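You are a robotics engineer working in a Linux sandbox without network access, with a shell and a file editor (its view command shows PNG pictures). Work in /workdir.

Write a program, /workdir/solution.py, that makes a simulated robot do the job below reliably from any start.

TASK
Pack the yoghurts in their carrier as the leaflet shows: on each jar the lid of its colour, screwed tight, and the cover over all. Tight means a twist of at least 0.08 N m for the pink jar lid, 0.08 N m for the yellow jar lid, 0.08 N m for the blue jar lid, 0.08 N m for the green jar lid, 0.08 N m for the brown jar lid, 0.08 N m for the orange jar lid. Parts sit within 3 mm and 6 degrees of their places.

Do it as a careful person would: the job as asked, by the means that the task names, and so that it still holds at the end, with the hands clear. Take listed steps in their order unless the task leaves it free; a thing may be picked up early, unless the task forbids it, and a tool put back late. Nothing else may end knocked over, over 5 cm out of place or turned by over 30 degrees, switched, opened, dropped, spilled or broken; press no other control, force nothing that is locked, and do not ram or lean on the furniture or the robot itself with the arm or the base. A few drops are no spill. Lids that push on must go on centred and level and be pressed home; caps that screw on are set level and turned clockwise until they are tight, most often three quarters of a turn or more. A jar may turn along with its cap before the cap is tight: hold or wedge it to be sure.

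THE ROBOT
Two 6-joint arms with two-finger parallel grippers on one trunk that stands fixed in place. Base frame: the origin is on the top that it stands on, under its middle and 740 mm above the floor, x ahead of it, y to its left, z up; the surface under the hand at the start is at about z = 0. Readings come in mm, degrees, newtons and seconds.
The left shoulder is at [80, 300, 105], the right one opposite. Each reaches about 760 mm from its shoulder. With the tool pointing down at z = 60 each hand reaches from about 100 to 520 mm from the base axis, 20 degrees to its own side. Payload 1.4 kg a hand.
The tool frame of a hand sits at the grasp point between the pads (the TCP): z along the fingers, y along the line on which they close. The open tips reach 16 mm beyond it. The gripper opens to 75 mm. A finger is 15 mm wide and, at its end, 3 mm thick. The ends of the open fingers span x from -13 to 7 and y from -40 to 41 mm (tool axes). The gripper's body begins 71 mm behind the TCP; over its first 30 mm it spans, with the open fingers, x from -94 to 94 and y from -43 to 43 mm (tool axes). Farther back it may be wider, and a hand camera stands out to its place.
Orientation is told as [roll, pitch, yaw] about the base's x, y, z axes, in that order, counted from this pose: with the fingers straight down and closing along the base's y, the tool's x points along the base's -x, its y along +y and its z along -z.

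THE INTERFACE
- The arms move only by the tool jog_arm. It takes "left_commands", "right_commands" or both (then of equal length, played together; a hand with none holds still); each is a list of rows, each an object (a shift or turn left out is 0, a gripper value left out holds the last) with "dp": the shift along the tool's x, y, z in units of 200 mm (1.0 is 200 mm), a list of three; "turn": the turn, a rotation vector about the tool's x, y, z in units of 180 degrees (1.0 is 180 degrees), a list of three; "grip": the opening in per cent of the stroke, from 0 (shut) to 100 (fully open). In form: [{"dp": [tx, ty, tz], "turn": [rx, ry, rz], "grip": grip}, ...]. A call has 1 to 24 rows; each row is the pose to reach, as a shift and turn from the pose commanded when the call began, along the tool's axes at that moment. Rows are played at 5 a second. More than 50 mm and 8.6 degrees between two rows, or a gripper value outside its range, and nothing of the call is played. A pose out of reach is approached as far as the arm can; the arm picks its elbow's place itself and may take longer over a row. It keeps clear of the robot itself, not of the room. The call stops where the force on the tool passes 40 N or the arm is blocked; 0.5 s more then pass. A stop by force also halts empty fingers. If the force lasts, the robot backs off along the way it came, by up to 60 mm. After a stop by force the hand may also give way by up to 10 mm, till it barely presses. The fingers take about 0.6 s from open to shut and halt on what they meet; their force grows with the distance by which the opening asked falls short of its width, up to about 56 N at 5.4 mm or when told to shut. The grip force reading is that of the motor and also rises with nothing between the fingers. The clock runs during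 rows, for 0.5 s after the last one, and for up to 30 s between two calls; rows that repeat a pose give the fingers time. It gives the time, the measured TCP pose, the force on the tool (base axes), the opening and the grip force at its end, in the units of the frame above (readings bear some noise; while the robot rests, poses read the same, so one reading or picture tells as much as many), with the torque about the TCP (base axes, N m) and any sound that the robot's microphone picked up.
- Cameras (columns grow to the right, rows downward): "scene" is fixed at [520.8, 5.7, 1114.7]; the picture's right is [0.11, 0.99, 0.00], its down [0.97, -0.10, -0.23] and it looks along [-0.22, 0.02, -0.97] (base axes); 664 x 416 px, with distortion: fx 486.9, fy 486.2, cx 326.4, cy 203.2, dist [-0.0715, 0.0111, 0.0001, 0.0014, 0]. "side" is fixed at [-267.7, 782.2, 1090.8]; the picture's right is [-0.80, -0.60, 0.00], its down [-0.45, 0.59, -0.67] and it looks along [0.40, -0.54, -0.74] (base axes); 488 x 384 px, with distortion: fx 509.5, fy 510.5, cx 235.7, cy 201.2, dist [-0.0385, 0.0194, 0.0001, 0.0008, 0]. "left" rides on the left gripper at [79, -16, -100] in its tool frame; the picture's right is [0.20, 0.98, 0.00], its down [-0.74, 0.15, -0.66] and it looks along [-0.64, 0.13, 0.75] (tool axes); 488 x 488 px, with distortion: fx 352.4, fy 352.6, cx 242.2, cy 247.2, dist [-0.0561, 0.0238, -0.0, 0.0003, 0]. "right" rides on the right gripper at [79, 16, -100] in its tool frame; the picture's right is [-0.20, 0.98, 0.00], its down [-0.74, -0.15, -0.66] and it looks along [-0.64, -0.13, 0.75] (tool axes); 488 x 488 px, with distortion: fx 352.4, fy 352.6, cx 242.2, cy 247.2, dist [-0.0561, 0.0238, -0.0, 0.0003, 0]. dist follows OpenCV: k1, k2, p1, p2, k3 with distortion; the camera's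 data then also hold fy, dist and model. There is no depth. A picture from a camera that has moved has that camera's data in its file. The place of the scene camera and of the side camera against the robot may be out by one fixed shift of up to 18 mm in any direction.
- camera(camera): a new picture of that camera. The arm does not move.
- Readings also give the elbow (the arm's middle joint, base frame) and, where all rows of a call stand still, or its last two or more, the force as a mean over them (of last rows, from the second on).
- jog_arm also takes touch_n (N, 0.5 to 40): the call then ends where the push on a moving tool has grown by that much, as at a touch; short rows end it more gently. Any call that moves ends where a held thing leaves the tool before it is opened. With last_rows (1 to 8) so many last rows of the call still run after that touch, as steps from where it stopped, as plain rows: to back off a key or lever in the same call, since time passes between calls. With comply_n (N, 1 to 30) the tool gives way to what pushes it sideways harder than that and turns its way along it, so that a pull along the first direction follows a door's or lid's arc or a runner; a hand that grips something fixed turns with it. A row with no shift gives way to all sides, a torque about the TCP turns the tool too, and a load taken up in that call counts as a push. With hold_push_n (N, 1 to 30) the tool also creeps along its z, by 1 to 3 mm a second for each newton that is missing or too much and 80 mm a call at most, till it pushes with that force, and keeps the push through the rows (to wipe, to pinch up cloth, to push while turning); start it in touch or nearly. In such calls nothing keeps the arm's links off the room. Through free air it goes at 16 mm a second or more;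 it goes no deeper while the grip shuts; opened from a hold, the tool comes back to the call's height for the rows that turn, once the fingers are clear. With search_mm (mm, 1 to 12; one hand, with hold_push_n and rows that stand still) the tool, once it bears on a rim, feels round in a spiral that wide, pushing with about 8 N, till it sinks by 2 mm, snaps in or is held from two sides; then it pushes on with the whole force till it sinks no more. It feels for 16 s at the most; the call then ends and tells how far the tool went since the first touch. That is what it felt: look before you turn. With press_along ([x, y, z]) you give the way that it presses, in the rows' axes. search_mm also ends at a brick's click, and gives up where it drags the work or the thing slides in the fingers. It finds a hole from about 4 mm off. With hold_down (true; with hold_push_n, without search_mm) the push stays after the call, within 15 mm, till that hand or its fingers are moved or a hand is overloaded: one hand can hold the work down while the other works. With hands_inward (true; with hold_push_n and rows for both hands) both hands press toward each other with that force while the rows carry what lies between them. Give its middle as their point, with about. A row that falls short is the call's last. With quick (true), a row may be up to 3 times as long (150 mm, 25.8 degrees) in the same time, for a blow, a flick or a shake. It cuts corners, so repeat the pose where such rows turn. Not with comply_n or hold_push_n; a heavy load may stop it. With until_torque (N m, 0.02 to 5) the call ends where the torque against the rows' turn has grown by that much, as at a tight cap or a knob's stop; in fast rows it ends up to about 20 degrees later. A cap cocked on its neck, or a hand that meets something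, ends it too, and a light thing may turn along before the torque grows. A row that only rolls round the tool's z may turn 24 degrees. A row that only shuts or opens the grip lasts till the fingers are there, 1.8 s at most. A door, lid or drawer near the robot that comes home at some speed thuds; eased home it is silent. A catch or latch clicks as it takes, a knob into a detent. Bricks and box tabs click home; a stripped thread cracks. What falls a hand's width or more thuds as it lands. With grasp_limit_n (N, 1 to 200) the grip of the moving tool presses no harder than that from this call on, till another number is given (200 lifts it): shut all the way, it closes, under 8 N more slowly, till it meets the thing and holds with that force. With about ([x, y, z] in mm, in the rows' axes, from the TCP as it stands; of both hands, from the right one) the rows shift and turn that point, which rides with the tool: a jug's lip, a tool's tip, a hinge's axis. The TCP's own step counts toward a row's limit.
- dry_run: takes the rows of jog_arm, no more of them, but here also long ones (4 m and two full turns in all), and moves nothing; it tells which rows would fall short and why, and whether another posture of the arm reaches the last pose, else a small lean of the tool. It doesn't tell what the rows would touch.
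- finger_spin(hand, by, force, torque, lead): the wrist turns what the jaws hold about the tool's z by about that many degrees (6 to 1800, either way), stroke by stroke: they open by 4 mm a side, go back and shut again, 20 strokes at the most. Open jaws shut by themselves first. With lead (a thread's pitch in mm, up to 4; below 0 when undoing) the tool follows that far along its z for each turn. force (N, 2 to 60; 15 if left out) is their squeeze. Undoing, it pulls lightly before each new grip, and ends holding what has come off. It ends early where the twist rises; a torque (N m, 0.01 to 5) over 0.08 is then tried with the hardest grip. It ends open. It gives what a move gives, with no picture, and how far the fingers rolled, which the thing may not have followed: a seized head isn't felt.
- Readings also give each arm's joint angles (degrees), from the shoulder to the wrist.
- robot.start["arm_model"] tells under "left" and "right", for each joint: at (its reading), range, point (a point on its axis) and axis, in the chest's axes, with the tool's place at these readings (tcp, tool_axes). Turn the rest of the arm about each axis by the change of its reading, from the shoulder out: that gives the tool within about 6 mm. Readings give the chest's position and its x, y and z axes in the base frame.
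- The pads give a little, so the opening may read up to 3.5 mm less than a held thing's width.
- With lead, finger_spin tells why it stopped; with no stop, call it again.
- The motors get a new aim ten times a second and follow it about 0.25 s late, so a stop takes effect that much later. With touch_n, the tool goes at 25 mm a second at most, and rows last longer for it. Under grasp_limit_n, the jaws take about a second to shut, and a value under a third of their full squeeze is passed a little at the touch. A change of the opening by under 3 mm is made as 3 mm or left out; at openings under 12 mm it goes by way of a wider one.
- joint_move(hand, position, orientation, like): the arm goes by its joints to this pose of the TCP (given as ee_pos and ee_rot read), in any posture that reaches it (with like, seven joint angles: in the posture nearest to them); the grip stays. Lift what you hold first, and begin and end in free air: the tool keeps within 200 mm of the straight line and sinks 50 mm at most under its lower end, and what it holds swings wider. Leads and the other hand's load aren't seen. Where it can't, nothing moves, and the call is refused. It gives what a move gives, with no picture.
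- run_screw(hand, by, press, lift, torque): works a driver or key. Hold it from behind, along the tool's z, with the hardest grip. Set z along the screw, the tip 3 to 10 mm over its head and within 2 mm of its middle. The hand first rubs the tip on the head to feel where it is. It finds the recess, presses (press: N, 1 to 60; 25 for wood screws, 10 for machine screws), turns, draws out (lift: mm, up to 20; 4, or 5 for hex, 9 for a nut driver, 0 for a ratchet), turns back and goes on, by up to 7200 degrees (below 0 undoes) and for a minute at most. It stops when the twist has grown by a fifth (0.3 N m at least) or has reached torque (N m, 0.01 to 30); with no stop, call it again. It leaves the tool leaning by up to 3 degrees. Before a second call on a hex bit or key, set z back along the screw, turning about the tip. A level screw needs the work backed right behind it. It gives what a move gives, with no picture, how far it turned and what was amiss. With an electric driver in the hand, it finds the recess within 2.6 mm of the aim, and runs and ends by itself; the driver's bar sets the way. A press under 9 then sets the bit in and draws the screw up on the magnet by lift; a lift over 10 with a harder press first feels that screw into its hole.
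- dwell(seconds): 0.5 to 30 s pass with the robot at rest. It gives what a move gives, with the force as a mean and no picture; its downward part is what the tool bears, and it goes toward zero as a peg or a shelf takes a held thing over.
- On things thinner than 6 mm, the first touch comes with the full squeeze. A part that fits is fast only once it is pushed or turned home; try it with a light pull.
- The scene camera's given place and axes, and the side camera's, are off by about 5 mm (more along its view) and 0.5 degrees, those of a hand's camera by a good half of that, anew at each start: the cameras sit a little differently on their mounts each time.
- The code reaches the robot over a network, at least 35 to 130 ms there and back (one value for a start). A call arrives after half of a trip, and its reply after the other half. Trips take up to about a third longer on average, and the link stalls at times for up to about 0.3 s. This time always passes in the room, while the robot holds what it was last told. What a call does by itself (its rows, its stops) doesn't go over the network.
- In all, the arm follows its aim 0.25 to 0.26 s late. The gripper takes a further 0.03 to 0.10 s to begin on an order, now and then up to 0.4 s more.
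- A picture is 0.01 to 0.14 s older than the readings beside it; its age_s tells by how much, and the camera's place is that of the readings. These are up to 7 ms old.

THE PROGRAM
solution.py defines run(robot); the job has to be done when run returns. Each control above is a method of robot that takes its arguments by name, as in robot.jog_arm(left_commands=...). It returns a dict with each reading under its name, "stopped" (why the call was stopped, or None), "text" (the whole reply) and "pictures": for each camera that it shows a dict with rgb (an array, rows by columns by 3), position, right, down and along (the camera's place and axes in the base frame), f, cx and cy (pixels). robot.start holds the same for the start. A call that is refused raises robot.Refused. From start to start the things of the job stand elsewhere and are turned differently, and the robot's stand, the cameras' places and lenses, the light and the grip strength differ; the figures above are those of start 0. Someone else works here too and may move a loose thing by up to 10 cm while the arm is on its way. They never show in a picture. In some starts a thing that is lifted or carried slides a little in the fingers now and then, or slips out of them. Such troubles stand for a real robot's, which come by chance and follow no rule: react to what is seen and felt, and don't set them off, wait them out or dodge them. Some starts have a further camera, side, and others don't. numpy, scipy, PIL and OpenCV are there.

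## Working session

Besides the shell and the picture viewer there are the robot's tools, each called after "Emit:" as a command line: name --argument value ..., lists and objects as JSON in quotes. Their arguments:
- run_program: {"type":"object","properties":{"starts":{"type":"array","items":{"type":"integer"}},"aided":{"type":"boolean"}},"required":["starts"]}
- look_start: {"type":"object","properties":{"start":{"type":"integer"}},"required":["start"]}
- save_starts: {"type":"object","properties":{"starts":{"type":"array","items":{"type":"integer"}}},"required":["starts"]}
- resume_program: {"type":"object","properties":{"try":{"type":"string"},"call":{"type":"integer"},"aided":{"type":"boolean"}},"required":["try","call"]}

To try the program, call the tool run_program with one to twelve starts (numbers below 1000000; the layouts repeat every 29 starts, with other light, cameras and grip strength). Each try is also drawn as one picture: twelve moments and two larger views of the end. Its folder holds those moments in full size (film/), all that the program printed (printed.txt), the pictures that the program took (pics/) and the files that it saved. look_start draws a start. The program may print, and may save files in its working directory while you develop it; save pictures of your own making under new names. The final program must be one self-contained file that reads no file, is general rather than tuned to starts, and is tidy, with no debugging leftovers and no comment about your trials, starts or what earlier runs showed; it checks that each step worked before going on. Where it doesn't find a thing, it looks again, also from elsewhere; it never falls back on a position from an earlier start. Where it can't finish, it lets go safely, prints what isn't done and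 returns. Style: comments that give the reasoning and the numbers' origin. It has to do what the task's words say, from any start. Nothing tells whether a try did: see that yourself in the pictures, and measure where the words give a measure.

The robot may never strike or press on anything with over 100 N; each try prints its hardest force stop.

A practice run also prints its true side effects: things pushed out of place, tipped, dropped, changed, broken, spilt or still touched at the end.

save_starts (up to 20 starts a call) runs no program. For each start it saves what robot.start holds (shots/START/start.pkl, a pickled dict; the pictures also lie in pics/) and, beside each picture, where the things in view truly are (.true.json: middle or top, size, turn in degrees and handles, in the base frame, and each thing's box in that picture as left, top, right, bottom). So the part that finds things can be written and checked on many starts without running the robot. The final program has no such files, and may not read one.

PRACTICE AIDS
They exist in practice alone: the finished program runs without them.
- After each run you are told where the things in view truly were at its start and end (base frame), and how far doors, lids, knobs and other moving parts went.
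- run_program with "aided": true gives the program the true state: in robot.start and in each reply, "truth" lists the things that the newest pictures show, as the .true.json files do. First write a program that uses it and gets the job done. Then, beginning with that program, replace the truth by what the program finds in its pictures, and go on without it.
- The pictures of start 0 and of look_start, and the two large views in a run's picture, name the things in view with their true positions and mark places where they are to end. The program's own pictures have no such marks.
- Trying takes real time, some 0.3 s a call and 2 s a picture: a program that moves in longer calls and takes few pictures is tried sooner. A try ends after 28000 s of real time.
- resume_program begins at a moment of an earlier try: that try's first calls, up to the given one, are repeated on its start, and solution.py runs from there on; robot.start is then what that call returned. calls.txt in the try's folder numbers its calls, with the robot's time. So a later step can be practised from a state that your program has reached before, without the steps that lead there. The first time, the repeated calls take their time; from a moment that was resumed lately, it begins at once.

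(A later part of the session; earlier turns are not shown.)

```bash
cd /workdir && ls && wc -l src/* dev/* && cat build.sh && cat src/10_geometry.py
```

```text
__pycache__
build.sh
cal.pkl
col.pkl
dev
dl.py
exp
lib0.py
mont.py
pics
runs
shots
solution.py
src
start0
t1.py
t2.py
t3.py
t4.py
t5.py
v
  132 src/10_geometry.py
  203 src/20_room.py
  140 src/30_arm.py
  196 src/40_view.py
  114 src/45_carrier.py
  163 src/70_look.py
   35 dev/collect.py
   33 dev/rec.py
 1016 total
#!/bin/bash
# usage: build.sh            -> the plain program;  build.sh dev/a.py dev/b.py -> with practice hooks appended
cd /workdir; cat src/*.py "$@" > solution.py; python3 -m py_compile solution.py && wc -l solution.py
import itertools

import cv2
import numpy as np
from scipy.optimize import least_squares
from scipy.spatial.transform import Rotation


# ---------------------------------------------------------------- geometry
# Lengths are mm and angles degrees throughout. A pose is a 4 x 4 matrix; most helpers also take stacks of them.

def rot(axis, degrees):
    angle = np.radians(np.asarray(degrees, float))
    i, j = (axis + 1) % 3, (axis + 2) % 3
    R = np.zeros(angle.shape + (3, 3))
    R[..., axis, axis] = 1
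    R[..., i, i] = R[..., j, j] = np.cos(angle)
    R[..., j, i] = np.sin(angle)
    R[..., i, j] = -np.sin(angle)
    return R


def pose(R=np.eye(3), p=(0, 0, 0)):
    R, p = np.asarray(R, float), np.asarray(p, float)
    M = np.zeros(np.broadcast_shapes(R.shape[:-2], p.shape[:-1]) + (4, 4))
    M[..., :3, :3], M[..., :3, 3], M[..., 3, 3] = R, p, 1
    return M


def shift(x=0, y=0, z=0):
    return pose(p=np.stack(np.broadcast_arrays(x, y, z), -1))


def turn(axis, degrees):
    return pose(rot(axis, degrees))


def inv(M):
    R = np.swapaxes(M[..., :3, :3], -1, -2)
    return pose(R, -(R @ M[..., :3, 3:])[..., 0])


def carry(M, points):
    """The points (n x 3) as the pose, or each of a stack of poses, places them."""
    return points @ np.swapaxes(M[..., :3, :3], -1, -2) + M[..., None, :3, 3]


def twist(x):
    """The pose of a shift x[:3] and a rotation vector x[3:]."""
    return pose(Rotation.from_rotvec(np.array(x[3:6]), degrees=True).as_matrix(), x[:3])


def untwist(M):
    return np.r_[M[:3, 3], Rotation.from_matrix(M[:3, :3]).as_rotvec(degrees=True)]


def norm(v):
    return np.linalg.norm(v, axis=-1)


def unit(v):
    return v / np.maximum(norm(v)[..., None], 1e-9)


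def angle_between(a, b):
    return np.degrees(np.arccos(np.clip((unit(a) * unit(b)).sum(-1), -1, 1)))


def tilt(M):
    return np.degrees(np.arccos(np.clip(M[..., 2, 2], -1, 1)))


def heading(M):
    return np.degrees(np.arctan2(M[..., 1, 0] - M[..., 0, 1], M[..., 0, 0] + M[..., 1, 1]))


def wrap(degrees, period):
    return (degrees + period / 2) % period - period / 2


def combinations(*values):
    """One flat array for each list of values, together running through all their combinations."""
    return [a.ravel() for a in np.meshgrid(*values, indexing='ij')]


# ---------------------------------------------------------------- the arms' kinematics
# Link lengths and ranges are those of robot.start["arm_model"]. The six joints are: base yaw, shoulder, elbow,
# wrist pitch, wrist yaw and roll.

DOWN = np.diag([-1., 1., -1.])                  # the tool's axes at roll = pitch = yaw = 0
UPPER_ARM, FOREARM, FOREARM_BEND, WRIST = 264., 252.25, 13.76, 74.
WRIST_TO_TCP = np.array([44., 0., 166.3])
JOINT_MIN = np.array([-148., -88., 2., -88., -88., -118.])
JOINT_MAX = np.array([148., 118., 175., 88., 88., 118.])


def base_of(side):
    return np.array([60., 300. * side, 105.])


def skeleton(side, q):
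    """The tool's pose, the shoulder, elbow and two wrist points, and the wrist's forward axis."""
    q = np.asarray(q, float)
    yaw = rot(2, q[..., 0])
    shoulder = base_of(side) + 20 * yaw[..., 0]
    elbow = shoulder + UPPER_ARM * (yaw @ rot(1, q[..., 1]))[..., 2]
    wrist = elbow + FOREARM * (yaw @ rot(1, q[..., 1] + q[..., 2] - FOREARM_BEND))[..., 2]
    pitched = yaw @ rot(1, q[..., 1] + q[..., 2] + q[..., 3] - 180)
    hub = wrist - WRIST * pitched[..., 2]
    R = pitched @ rot(0, q[..., 4]) @ rot(2, q[..., 5]) @ DOWN
    return pose(R, hub + R @ WRIST_TO_TCP), shoulder, elbow, wrist, hub, pitched[..., 0]


def forward(side, q):
    return skeleton(side, q)[0]


def inverse(side, M):
    """The joint angles, elbow up, for a tool pose; NaN where it is too far. Ranges are not checked."""
    hub = M[..., :3, 3] - M[..., :3, :3] @ WRIST_TO_TCP - base_of(side)
    yaw = np.degrees(np.arctan2(hub[..., 1], hub[..., 0]))
    N = rot(2, -yaw) @ M[..., :3, :3] @ DOWN
    pitch = np.arctan2(N[..., 0, 2], N[..., 2, 2])
    lean = np.degrees(-np.arcsin(np.clip(N[..., 1, 2], -1, 1)))
    roll = np.degrees(np.arctan2(N[..., 1, 0], N[..., 1, 1]))
    out = np.hypot(hub[..., 0], hub[..., 1]) - 20 + WRIST * np.sin(pitch)
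    up = hub[..., 2] + WRIST * np.cos(pitch)
    cosine = (out ** 2 + up ** 2 - UPPER_ARM ** 2 - FOREARM ** 2) / (2 * UPPER_ARM * FOREARM)
    bend = np.arccos(np.where(abs(cosine) <= 1, cosine, np.nan))
    shoulder = np.degrees(np.arctan2(out, up) - np.arctan2(FOREARM * np.sin(bend), UPPER_ARM + FOREARM * np.cos(bend)))
    elbow = np.degrees(bend) + FOREARM_BEND
    return np.stack([yaw, shoulder, elbow, np.degrees(pitch) + 180 - shoulder - elbow, lean, roll], -1)
```

```bash
cd /workdir && cat src/20_room.py
```

```text
# ---------------------------------------------------------------- shapes and clearances

class Prism:
    """A box whose upright edges are rounded: jars, lids, carrier, cover and arm links all have this form."""

    def __init__(self, at, half, radius=0.):
        self.at, self.half, self.radius = at, np.asarray(half, float), radius

    def distance(self, points):
        local = abs((points - self.at[:3, 3]) @ self.at[:3, :3]) - self.half
        x, y, z = local[..., 0] + self.radius, local[..., 1] + self.radius, local[..., 2]
        across = np.hypot(np.maximum(x, 0), np.maximum(y, 0)) + np.minimum(np.maximum(x, y), 0) - self.radius
        return np.hypot(np.maximum(across, 0), np.maximum(z, 0)) + np.minimum(np.maximum(across, z), 0)

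    def bounds(self):
        reach = abs(self.at[:3, :3]) @ (self.half - [self.radius, self.radius, 0])
        reach += self.radius * np.hypot(self.at[:3, 0], self.at[:3, 1])
        return self.at[:3, 3] - reach, self.at[:3, 3] + reach


def block(low, high):
    low, high = np.asarray(low, float), np.asarray(high, float)
    return Prism(pose(p=(low + high) / 2), (high - low) / 2)


def rod(a, b, radius):
    z = unit(b - a)
    x = unit(np.cross(z, np.eye(3)[np.argmin(abs(z))]))
    return Prism(pose(np.c_[x, np.cross(z, x), z], (a + b) / 2), (radius, radius, norm(b - a) / 2 + radius), radius)


AMPLE = 30.                                     # a gap wider than this is of no further interest


def gaps(balls, prisms):
    """The gap between each ball (x, y, z, radius) and the nearest prism."""
    flat = balls.reshape(-1, 4)
    x, y, z, radius = np.ascontiguousarray(flat.T)
    reach, gap = radius + AMPLE, np.full(len(flat), AMPLE)
    under = z - reach
    for prism in prisms:
        low, high = prism.bounds()
        near = np.flatnonzero(under < high[2])
        for values, axis in (y, 1), (x, 0), (z, 2):
            v, r = values[near], reach[near]
            near = near[(v + r > low[axis]) & (v - r < high[axis])]
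        gap[near] = np.minimum(gap[near], prism.distance(flat[near, :3]) - radius[near])
    return gap.reshape(balls.shape[:-1])


# A finger's cross sections in the tool frame, measured in hand-camera pictures: z, least x, thickness. The other
# edge runs straight at x = 7.
FINGER = np.array([[16, -4, 2.5], [14, -5, 3], [0, -18, 8], [-22, -36, 14.5], [-42, -55, 19.5], [-58, -88, 26]])
FINGER_EDGE = 7.
FULL_OPENING = 75.


def hand_balls(side, opening):
    """Balls that cover the hand, in the tool frame. The first ten are the finger tips."""
    balls = []
    for z, count in (14, 2), (6, 3), (-5, 3), (-19, 3), (-35, 4), (-53, 4):
        least, thickness = (np.interp(-z, -FINGER[:, 0], FINGER[:, k]) for k in (1, 2))
        r = max(thickness / 2, 2)
        balls += [(x, sign * (opening / 2 + r), z, r)
                  for x in np.linspace(least + r, FINGER_EDGE - r, count) for sign in (-1, 1)]
    balls += [(x, y, -83, 16) for x in (-81, -56, -31, -5) for y in (-30, 0, 30)]         # the fingers' rail
    balls += [(-44, 0, z, 34) for z in (-115, -150, -185)]                                # gripper and roll motors
    balls += [(95, -18 * side, -113, 20), (60, -12 * side, -122, 14), (20, -6 * side, -122, 14)]    # camera, stalk
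    return np.array(balls, float)


TIPS = slice(0, 10)


def place_balls(M, balls):
    centres = carry(M, balls[:, :3])
    return np.concatenate([centres, np.broadcast_to(balls[:, 3:], centres.shape[:-1] + (1,))], -1)


def link_balls(side, q):
    """Balls that cover the arm from the elbow to the wrist motors, with some millimetres to spare."""
    _, _, elbow, wrist, hub, ahead = skeleton(side, q)
    centres = [hub + 45 * ahead, hub + 80 * ahead] + [elbow + t * (wrist - elbow) for t in (0, .25, .5, .75, 1)]
    centres = np.stack(centres, -2)
    return np.concatenate([centres, np.broadcast_to([[36.]] * 2 + [[48.]] * 5, centres.shape[:-1] + (1,))], -1)


# The things of the job. Each pose lies in the middle of the thing's bounding box, z up when it stands upright.
JAR_HALF, JAR_CORNER = np.array([25., 25., 37.5]), 7.
LID_RADIUS, LID_HALF = 24., 8.
CARRIER_HALF = np.array([118., 82., 18.])
COVER_HALF = np.array([116., 80., 44.])
BOARD_HALF = np.array([170., 400., 6.])
SHAPES = {'jar': (JAR_HALF, JAR_CORNER), 'lid': ((LID_RADIUS, LID_RADIUS, LID_HALF), LID_RADIUS),
          'carrier': (CARRIER_HALF, 0), 'cover': (COVER_HALF, 0)}


class Thing:
    def __init__(self, kind, colour=None):
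        self.kind, self.colour = kind, colour
        self.name = f'{colour} {kind}' if colour else kind
        self.at = None                          # its pose, while that is known and no hand holds it

    def prisms(self):
        return [Prism(self.at, *SHAPES[self.kind])]


class Room:
    """What the arms must keep clear of."""

    def __init__(self):
        self.things, self.arms = [], []
        self.board = None
        self.wall_y, self.leaflet_x = -450., 540.

    def floors(self):
        table = block((-500, -900, -300), (1200, 900, 0))
        if self.board is None:                  # before the first look, anything of a jar's height may be anywhere
            return [table, block((100, -900, 0), (1200, 900, 100))]
        return [table, Prism(self.board, BOARD_HALF)]

    def fixtures(self):
        """The wall on the right, the leaflets that lean back by 36 degrees, the shelf over them, and on the left
        the space over the neighbouring table and chair."""
        leaflets = Prism(shift(self.leaflet_x) @ turn(1, 36) @ shift(100, 0, 200), (100, 900, 200))
        return [block((-500, -900, 0), (1200, self.wall_y, 1500)), leaflets,
                block((self.leaflet_x - 10, -900, 375), (1200, 900, 450)),
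                block((-900, 600, 0), (60, 1500, 1500)), block((60, 740, 0), (1200, 1500, 1500))]

    def obstacles(self, arm, ignore=()):
        """The camera mast on the base's axis, the things and the other arm."""
        prisms = [Prism(shift(0, 0, 30), (50, 50, 30), 50), block((-300, -35, 0), (35, 35, 1500))]
        prisms += [p for thing in self.things if thing.at is not None and thing not in ignore for p in thing.prisms()]
        return prisms + [p for other in self.arms if other is not arm for p in other.prisms()]

    def clearance(self, arm, q, opening, load=None, ignore=(), grasping=False):
        """The narrowest gap round the arm and its load at each row of joint angles; negative if out of range.

        When grasping, the tips have to come close to the floor, so that this gap counts fourfold."""
        q = np.asarray(q, float)
        flat = q.reshape(-1, 6)
        result = np.full(len(flat), -AMPLE)
        hand = hand_balls(arm.side, opening)
        balls = hand if load is None else np.r_[hand, load]
        obstacles, allowed = self.fixtures() + self.obstacles(arm, ignore), np.flatnonzero(arm.slack(flat) > 0)
        for part in np.array_split(allowed, 1 + len(allowed) // 4000) if len(allowed) else ():
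            tool, shoulder, elbow = skeleton(arm.side, flat[part])[:3]
            placed = place_balls(tool, balls)
            floor = gaps(placed, self.floors())
            if grasping:
                floor[:, TIPS] *= 4
            upper = unit(elbow - shoulder)[:, None]
            offset = placed[..., :3] - shoulder[:, None]
            along = np.clip((offset * upper).sum(-1, keepdims=True), 0, UPPER_ARM)
            own = norm(offset - along * upper) - placed[..., 3] - 42
            gap = np.minimum(np.minimum(floor, own), gaps(placed, obstacles + arm.pedestal())).min(1)
            result[part] = np.minimum(gap, gaps(link_balls(arm.side, flat[part]), obstacles + self.floors()).min(1))
        return result.reshape(q.shape[:-1])


def crowding(gap, wanted):
    """A cost that grows as a gap gets narrower than wanted."""
    return np.maximum(1 - gap / wanted, 0) ** 2


def route(room, arm, goal, opening, load=None, ignore=()):
    """Corners of a path in joint space from where the arm is to the goal, or None.

    The arm sags and swings by up to a centimetre, so the path keeps that far from everything, except near an end
    that is itself closer."""
    start = arm.clamp(arm.q)
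    ends = room.clearance(arm, np.array([start, goal]), opening, load, ignore)

    def costs(paths):
        lengths = norm(np.diff(paths, axis=1) * [8, 7, 6, 4, 3, 2])          # about the mm that each degree sweeps
        steps = np.linspace(0, 1, int(np.clip(lengths.max() / 22, 4, 36)))
        q = (paths[:, :-1, None] + steps[:, None] * np.diff(paths, axis=1)[:, :, None]).reshape(len(paths), -1, 6)
        gone = ((np.cumsum(lengths, 1) - lengths)[..., None] + steps * lengths[..., None]).reshape(len(paths), -1)
        total = lengths.sum(1)
        needed = np.minimum(12, np.minimum(ends[0] - 3 + .1 * gone, ends[1] - 3 + .1 * (total[:, None] - gone)))
        gap = room.clearance(arm, q, opening, load, ignore)
        cost = total + 3 * (crowding(gap, 25) * np.repeat(lengths, len(steps), 1)).sum(1) / len(steps)
        return np.where((gap >= needed).all(1), cost, np.inf)

    def raised(q, degrees):                     # leaning the upper arm back lifts the hand and tips it outward
        return q + np.outer(degrees, [0, -1, 0, .5, 0, 0])

    first, second = combinations([0, 6, 14, 26], [0, 6, 14, 26])
    corners = np.stack([raised(start, first), raised(goal, second)], 1)
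    random = np.random.default_rng(0)
    for spread in 0, 1, 1, 2, 2, 3, 3:
        if spread:
            mix = random.uniform(0, .5, (60, 2, 1)) ** 2
            corners = np.stack([start, goal]) + mix * np.stack([goal - start, start - goal])
            corners += spread * random.normal([0, -8, -2, 4, 0, 0], [5, 6, 8, 8, 8, 12], (60, 2, 6))
        paths = np.concatenate([np.tile(start, (len(corners), 1, 1)), arm.clamp(corners),
                                np.tile(goal, (len(corners), 1, 1))], 1)
        cost = costs(paths)
        if np.isfinite(cost.min()):
            return paths[np.argmin(cost)]
    return None
```

```bash
cd /workdir && cat src/30_arm.py src/40_view.py
```

```text
# ---------------------------------------------------------------- driving an arm

class Trouble(Exception):
    """A step did not go as planned."""


class Link:
    """The robot and its latest readings."""

    def __init__(self, robot):
        self.robot, self.readings = robot, dict(robot.start)

    def call(self, control, **arguments):
        try:
            reply = getattr(self.robot, control)(**arguments)
        except self.robot.Refused as refusal:
            raise Trouble(f'{control} was refused: {refusal}')
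        self.readings.update(reply)
        return reply


class Arm:
    """One arm. Its true joint angles q are the read ones plus offsets that are found by looking at the carrier."""

    def __init__(self, link, name):
        self.link, self.name, self.side = link, name, 1 if name == 'left' else -1
        self.offsets = np.zeros(6)
        self.mount = np.zeros(6)                # how the camera truly sits, against its told place in the tool frame
        self.aim = self.read_pose()             # the pose commanded last; rows count from it
        self.aim_known = False
        self.opening = FULL_OPENING

    def reading(self, key):
        return self.link.readings[f'{self.name}_{key}']

    def read_pose(self):
        return pose(Rotation.from_euler('xyz', self.reading('ee_rot'), degrees=True).as_matrix() @ DOWN,
                    self.reading('ee_pos'))

    @property
    def q(self):
        return inverse(self.side, self.read_pose()) + self.offsets

    @property
    def tool(self):
        return forward(self.side, self.q)

    @property
    def width(self):
        return self.reading('gripper_width')

    def solve(self, M):
        return inverse(self.side, M)

    def limits(self):
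        """The ranges, less two degrees, as both the readings and the true angles have to keep to them."""
        low, high = JOINT_MIN + np.maximum(self.offsets, 0) + 2, JOINT_MAX + np.minimum(self.offsets, 0) - 2
        low[2] = FOREARM_BEND + 16              # a nearly straight elbow could tip over
        return low, high

    def clamp(self, q):
        low, high = self.limits()
        return np.clip(q, low + .1, high - .1)

    def slack(self, q):
        """Degrees left to the nearest end of a range; negative where there is no solution."""
        low, high = self.limits()
        return np.nan_to_num(np.minimum(q - low, high - q).min(-1), nan=-1)

    def pedestal(self):
        x, y, _ = base_of(self.side)
        return [Prism(shift(x, y, 70), (48, 48, 70), 48), block((x - 38, y - 102, 0), (x + 38, y + 102, 12))]

    def prisms(self):
        tool, shoulder, elbow, wrist, hub, ahead = skeleton(self.side, self.q)
        return self.pedestal() + [rod(shoulder, elbow, 45), rod(elbow, wrist, 45), rod(hub, hub + 75 * ahead, 38),
                                  Prism(tool @ shift(5, 0, -105), (105, 60, 125), 30)]

    def play(self, q, opening=None, **options):
        """Plays rows given as true joint angles; an opening may be given for all or for each."""
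        targets = forward(self.side, np.reshape(q, (-1, 6)) - self.offsets)
        openings = None if opening is None else np.broadcast_to(opening, len(targets))
        for part in np.array_split(np.arange(len(targets)), -(-len(targets) // 24)):
            rows = []
            for k in part:
                step = untwist(inv(self.aim) @ targets[k])
                rows.append({'dp': (step[:3] / 200).tolist(), 'turn': (step[3:] / 180).tolist()})
                if openings is not None:
                    rows[-1]['grip'] = float(np.clip(100 * openings[k] / FULL_OPENING, 0, 100))
            reply = self.link.call('jog_arm', **{f'{self.name}_commands': rows}, **options)
            self.aim = targets[part[-1]]
            if openings is not None:
                self.opening = openings[part[-1]]
            if reply['stopped']:
                self.aim, self.aim_known = self.read_pose(), False
                return reply['stopped']
        return None

    @property
    def q_aim(self):
        return inverse(self.side, self.aim) + self.offsets

    def rows_along(self, corners, step):
        """Rows along a path in joint space, within a row's limits, starting and ending gently."""
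        fine = np.concatenate([np.linspace(a, b, 40) for a, b in zip(corners[:-1], corners[1:])])
        tools = forward(self.side, fine)
        moves = inv(tools[:-1]) @ tools[1:]
        turns = np.degrees(np.arccos(np.clip((np.trace(moves, axis1=1, axis2=2) - 2) / 2, -1, 1)))
        gone = np.r_[0, np.cumsum(np.maximum(norm(moves[:, :3, 3]) / step, turns / 7.5) + 1e-9)]
        count = int(np.ceil(gone[-1]))
        shares = np.cumsum([.5] + [1] * (count - 1) + [.5])
        return np.stack([np.interp(shares / shares[-1] * gone[-1], gone, joint) for joint in fine.T], 1)

    def follow(self, corners, step=40., **options):
        stopped = self.play(self.rows_along([self.q_aim, *corners], step), **options)
        if stopped:
            raise Trouble(f'the {self.name} arm was stopped: {stopped}')

    def straight(self, M, step=20., **options):
        """Moves the tool along a straight line to a pose."""
        start = forward(self.side, self.q_aim)
        way = untwist(inv(start) @ M)
        q = self.solve(np.array([start @ twist(way * t) for t in np.linspace(0, 1, 7)[1:]]))
        if np.isnan(q).any():
            raise Trouble(f'a straight move is out of the {self.name} arm\'s reach')
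        self.follow(self.clamp(q), step, **options)

    def find_aim(self):
        """Rows count from the commanded pose, which no reading tells after a stop. In free air a move by the
        joints, which takes an absolute pose, makes it known again."""
        if not self.aim_known:
            here = self.read_pose()
            angles = Rotation.from_matrix(here[:3, :3] @ DOWN).as_euler('xyz', degrees=True)
            try:
                self.link.call('joint_move', hand=self.name, position=here[:3, 3].tolist(), orientation=angles.tolist())
            except Trouble:
                return
            self.aim, self.aim_known = here, True


# ---------------------------------------------------------------- pictures

def told_eye(side):
    """The told pose of a hand camera in the tool frame (x right, y down, z along its view)."""
    return twist((78.6, -16.2, -99., -34.33, -27.98, 74.72) if side > 0 else (78.6, 16.3, -99.4, -29.49, -36.2, 96.87))


def sample(image, pixels):
    flat = np.clip(pixels.reshape(-1, 2), -1, 4000).astype(np.float32)
    count = len(flat)
    flat = np.resize(flat, (count // 1000 + 1, 1000, 2))        # remap takes no very long rows
    values = cv2.remap(image, flat, None, cv2.INTER_LINEAR, borderMode=cv2.BORDER_REPLICATE)
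    return values.reshape((-1,) + image.shape[2:])[:count].reshape(pixels.shape[:-1] + image.shape[2:])


class View:
    """One picture of a hand camera."""

    def __init__(self, arm, picture):
        self.arm, self.opening = arm, arm.width
        self.rgb = picture['rgb']
        self.focal = np.array([picture['f'], picture.get('fy', picture['f'])])
        self.centre = np.array([picture['cx'], picture['cy']])
        self.distortion = np.asarray(picture.get('dist', np.zeros(5)), float)
        told = pose(np.c_[picture['right'], picture['down'], picture['along']], picture['position'])
        self.q_read = inverse(arm.side, told @ inv(told_eye(arm.side)))
        self.update()

    def update(self):
        """Works out what depends on the arm's calibration."""
        self.eye = twist(self.arm.mount) @ told_eye(self.arm.side)
        self.tool = forward(self.arm.side, self.q_read + self.arm.offsets)
        self.at = self.tool @ self.eye
        self.maps = {}

    def pixels(self, points):
        """Where points given in the camera's frame show in the picture."""
        xy = points[..., :2] / np.maximum(points[..., 2:], 1)
        x, y = xy[..., 0], xy[..., 1]
        k1, k2, p1, p2 = self.distortion[:4]
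        r2 = np.minimum(x * x + y * y, 2)       # beyond the picture's corners the polynomial means nothing
        k = 1 + k1 * r2 + k2 * r2 * r2
        bent = np.stack([x * k + 2 * p1 * x * y + p2 * (r2 + 2 * x * x),
                         y * k + p1 * (r2 + 2 * y * y) + 2 * p2 * x * y], -1)
        return np.where(points[..., 2:] > 1, bent * self.focal + self.centre, -1000.)

    def project(self, points):
        return self.pixels((points - self.at[:3, 3]) @ self.at[:3, :3])

    def rays(self, pixels):
        K = np.array([[self.focal[0], 0, self.centre[0]], [0, self.focal[1], self.centre[1]], [0, 0, 1]])
        xy = cv2.undistortPoints(np.reshape(pixels, (-1, 1, 2)).astype(float), K, self.distortion)[:, 0]
        return np.c_[xy, np.ones(len(xy))] @ self.at[:3, :3].T

    def on_level(self, pixels, z):
        """The points at height z that show at these pixels."""
        rays = self.rays(pixels)
        return self.at[:3, 3] + rays * ((z - self.at[2, 3]) / np.minimum(rays[:, 2], -1e-3))[:, None]

    def cached(self, key, make):
        if key not in self.maps:
            self.maps[key] = make()
        return self.maps[key]

    def hand_mask(self):
        """1 where the picture shows the room, 0 on the fingers, their rail and the picture's rim."""
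        mask = np.zeros(self.rgb.shape[:2], np.uint8)
        mask[2:-2, 2:-2] = 1
        parts = [np.array([(x, sign * (self.opening / 2 + y), z) for z, least, thickness in pair
                           for x in (least, FINGER_EDGE) for y in (0, thickness)])
                 for sign in (-1, 1) for pair in zip(FINGER[:-1], FINGER[1:])]
        parts.append(np.array(combinations((-94, 9), (-62, 62), (-70, -100))).T)
        for corners in parts:
            seen = self.pixels(carry(inv(self.eye), corners))
            hull = cv2.convexHull(np.round(seen).astype(np.int32))
            cv2.fillConvexPoly(mask, hull, 0)
            cv2.polylines(mask, [hull], True, 0, 5 if self.arm.mount.any() else 24)
        return mask.astype(np.float32)

    @property
    def free(self):
        return self.cached('free', self.hand_mask)

    @property
    def lightness(self):
        """High on white things only, whatever the exposure: the log of the weakest colour."""
        return self.cached('lightness', lambda: np.log(cv2.GaussianBlur(
            self.rgb.min(2).astype(np.float32), (0, 0), .7) + 20))


def sweet_poses(arm, target, distances):
    """Tool poses from which the camera sees the target in the part of its picture that the fingers leave free."""
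    target = np.asarray(target, float)
    outward = target - base_of(arm.side)
    bearing, slant, spin, distance = combinations(np.arange(-180, 180, 20), (0, 12, 24, 36, 48, 60),
                                                  np.arange(-180, 180, 30), distances)
    ray = rot(2, np.degrees(np.arctan2(outward[1], outward[0])) + bearing) @ rot(1, -slant)
    R = ray @ rot(2, spin) @ DOWN @ rot(1, 21)  # that part lies 21 degrees off the tool's z
    camera = target + distance[:, None] * ray[..., 2]
    return pose(R, camera - R @ told_eye(arm.side)[:3, 3])


# ---------------------------------------------------------------- fitting a shape's edges to pictures

class Edges:
    """Points on edges of a shape, in its own frame, with each edge's direction and a way toward the side on which
    the image is high. A step of less than `least` in the image counts as no edge."""

    def __init__(self, points, along, inward, image, least, weight=1.):
        self.points, self.along, self.inward = points, along, inward
        self.image, self.least, self.weight = image, least, weight


def hidden(view, points, prisms):
    """Which points lie behind one of the prisms."""
    way = view.at[:3, 3] - points
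    probes = points[:, None] + unit(way)[:, None] * np.minimum(np.arange(4, 170, 6), norm(way)[:, None])[..., None]
    result = np.zeros(len(points), bool)
    low, high = probes.min((0, 1), initial=1e9), probes.max((0, 1), initial=-1e9)
    for prism in prisms:
        bounds = prism.bounds()
        if (bounds[0] < high).all() and (bounds[1] > low).all():
            result |= (prism.distance(probes) < 1.5).any(1)
    return result


def seek_edges(view, at, edges, reach, prisms):
    """Looks across each edge for the steepest step within reach (pixels).

    Gives the points that can be seen, the pixels of their steps, the normals there, and which have a step."""
    points = carry(at, edges.points)
    pixels = view.project(points)
    along = unit(view.project(points + edges.along @ at[:3, :3].T) - pixels)
    normals = along[:, ::-1] * [1, -1]
    inward = view.project(points + edges.inward @ at[:3, :3].T) - pixels
    normals *= np.where((inward * normals).sum(1) < 0, -1, 1)[:, None]
    pitch = max(.5, reach / 8)
    offsets = np.arange(-round(reach / pitch) - 3, round(reach / pitch) + 4) * pitch
    across = pixels[:, None] + offsets[:, None] * normals[:, None]
    free = sample(view.free, across) > .99
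    seen = free[:, abs(offsets) < 2.1].all(1) & ~hidden(view, points, prisms)
    profile = sample(edges.image, across)
    steps = (profile[:, 4:] - profile[:, :-4]) * (free[:, 4:] & free[:, :-4])
    offsets = offsets[2:-2]
    k = 1 + (steps * (1 - .4 * (offsets / reach) ** 2))[:, 1:-1].argmax(1)          # prefer the nearer of two steps
    before, peak, after = (steps[np.arange(len(k)), k + d] for d in (-1, 0, 1))
    offset = offsets[k] + pitch * np.clip(.5 * (before - after) / np.minimum(before - 2 * peak + after, -1e-6), -1, 1)
    return edges.points[seen], (pixels + offset[:, None] * normals)[seen], normals[seen], (peak > edges.least)[seen]


NUDGES = np.array([twist(x) for x in np.r_[np.zeros((1, 6)), .1 * np.eye(6)]])


def snap(at, views, outline, reaches, prior=None, prisms=()):
    """Moves a pose until the shape's edges lie on steps in the views, searching ever less far (reaches, in mm).

    outline(at, view) lists the shape's Edges; prior(poses) gives further residuals, in standard deviations.
    Returns the pose, and for each view how many edge points lie on a step and how many can be seen."""
    for reach in reaches:
        found = []
        for view in views:
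            scale = view.focal[0] / max(norm(at[:3, 3] - view.at[:3, 3]), 60)       # pixels per mm
            far = max(reach * scale, 2)
            found += [(view, far, edges.weight, *seek_edges(view, at, edges, far, prisms))
                      for edges in outline(at, view) if len(edges.points)]
        for _ in range(3):
            near = at @ NUDGES
            rows = [np.zeros((7, 0)) if prior is None else prior(near)]
            for view, far, weight, points, steps, normals, good in found:
                miss = ((view.project(carry(near, points[good])) - steps[good]) * normals[good]).sum(-1)
                # Errors along an edge are alike, so a point is trusted to 1.5 pixels only; far ones are outliers.
                rows.append(miss * weight / 1.5 / np.sqrt(1 + (miss[0] / (.25 * far)) ** 2))
            rows = np.concatenate(rows, 1)
            slopes = (rows[1:] - rows[0]) / .1
            at = at @ twist(-np.linalg.solve(slopes @ slopes.T + .004 * np.eye(6), slopes @ rows[0]))
    support = np.zeros((len(views), 2))
    for view, far, weight, points, steps, normals, good in found:
        miss = ((view.project(carry(at, points)) - steps) * normals).sum(-1)
        support[views.index(view)] += weight * np.array([(good & (abs(miss) < .6 * far)).sum(), len(points)])
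    return at, support


def rectangle(half_x, half_y, z, spacing, middle=(0, 0)):
    """Points along a level rectangle's sides, with the outward normals there."""
    points, normals = [], []
    for normal in np.array([(1, 0), (-1, 0), (0, 1), (0, -1)]):
        half = abs(normal[::-1]) @ (half_x, half_y)
        for t in np.linspace(5 - half, half - 5, max(int(2 * half / spacing), 2)):
            points.append((*(middle + normal * (half_x, half_y) + t * abs(normal[::-1])), z))
            normals.append((*normal, 0.))
    return np.array(points), np.array(normals)


UP = np.array([0., 0., 1.])
```

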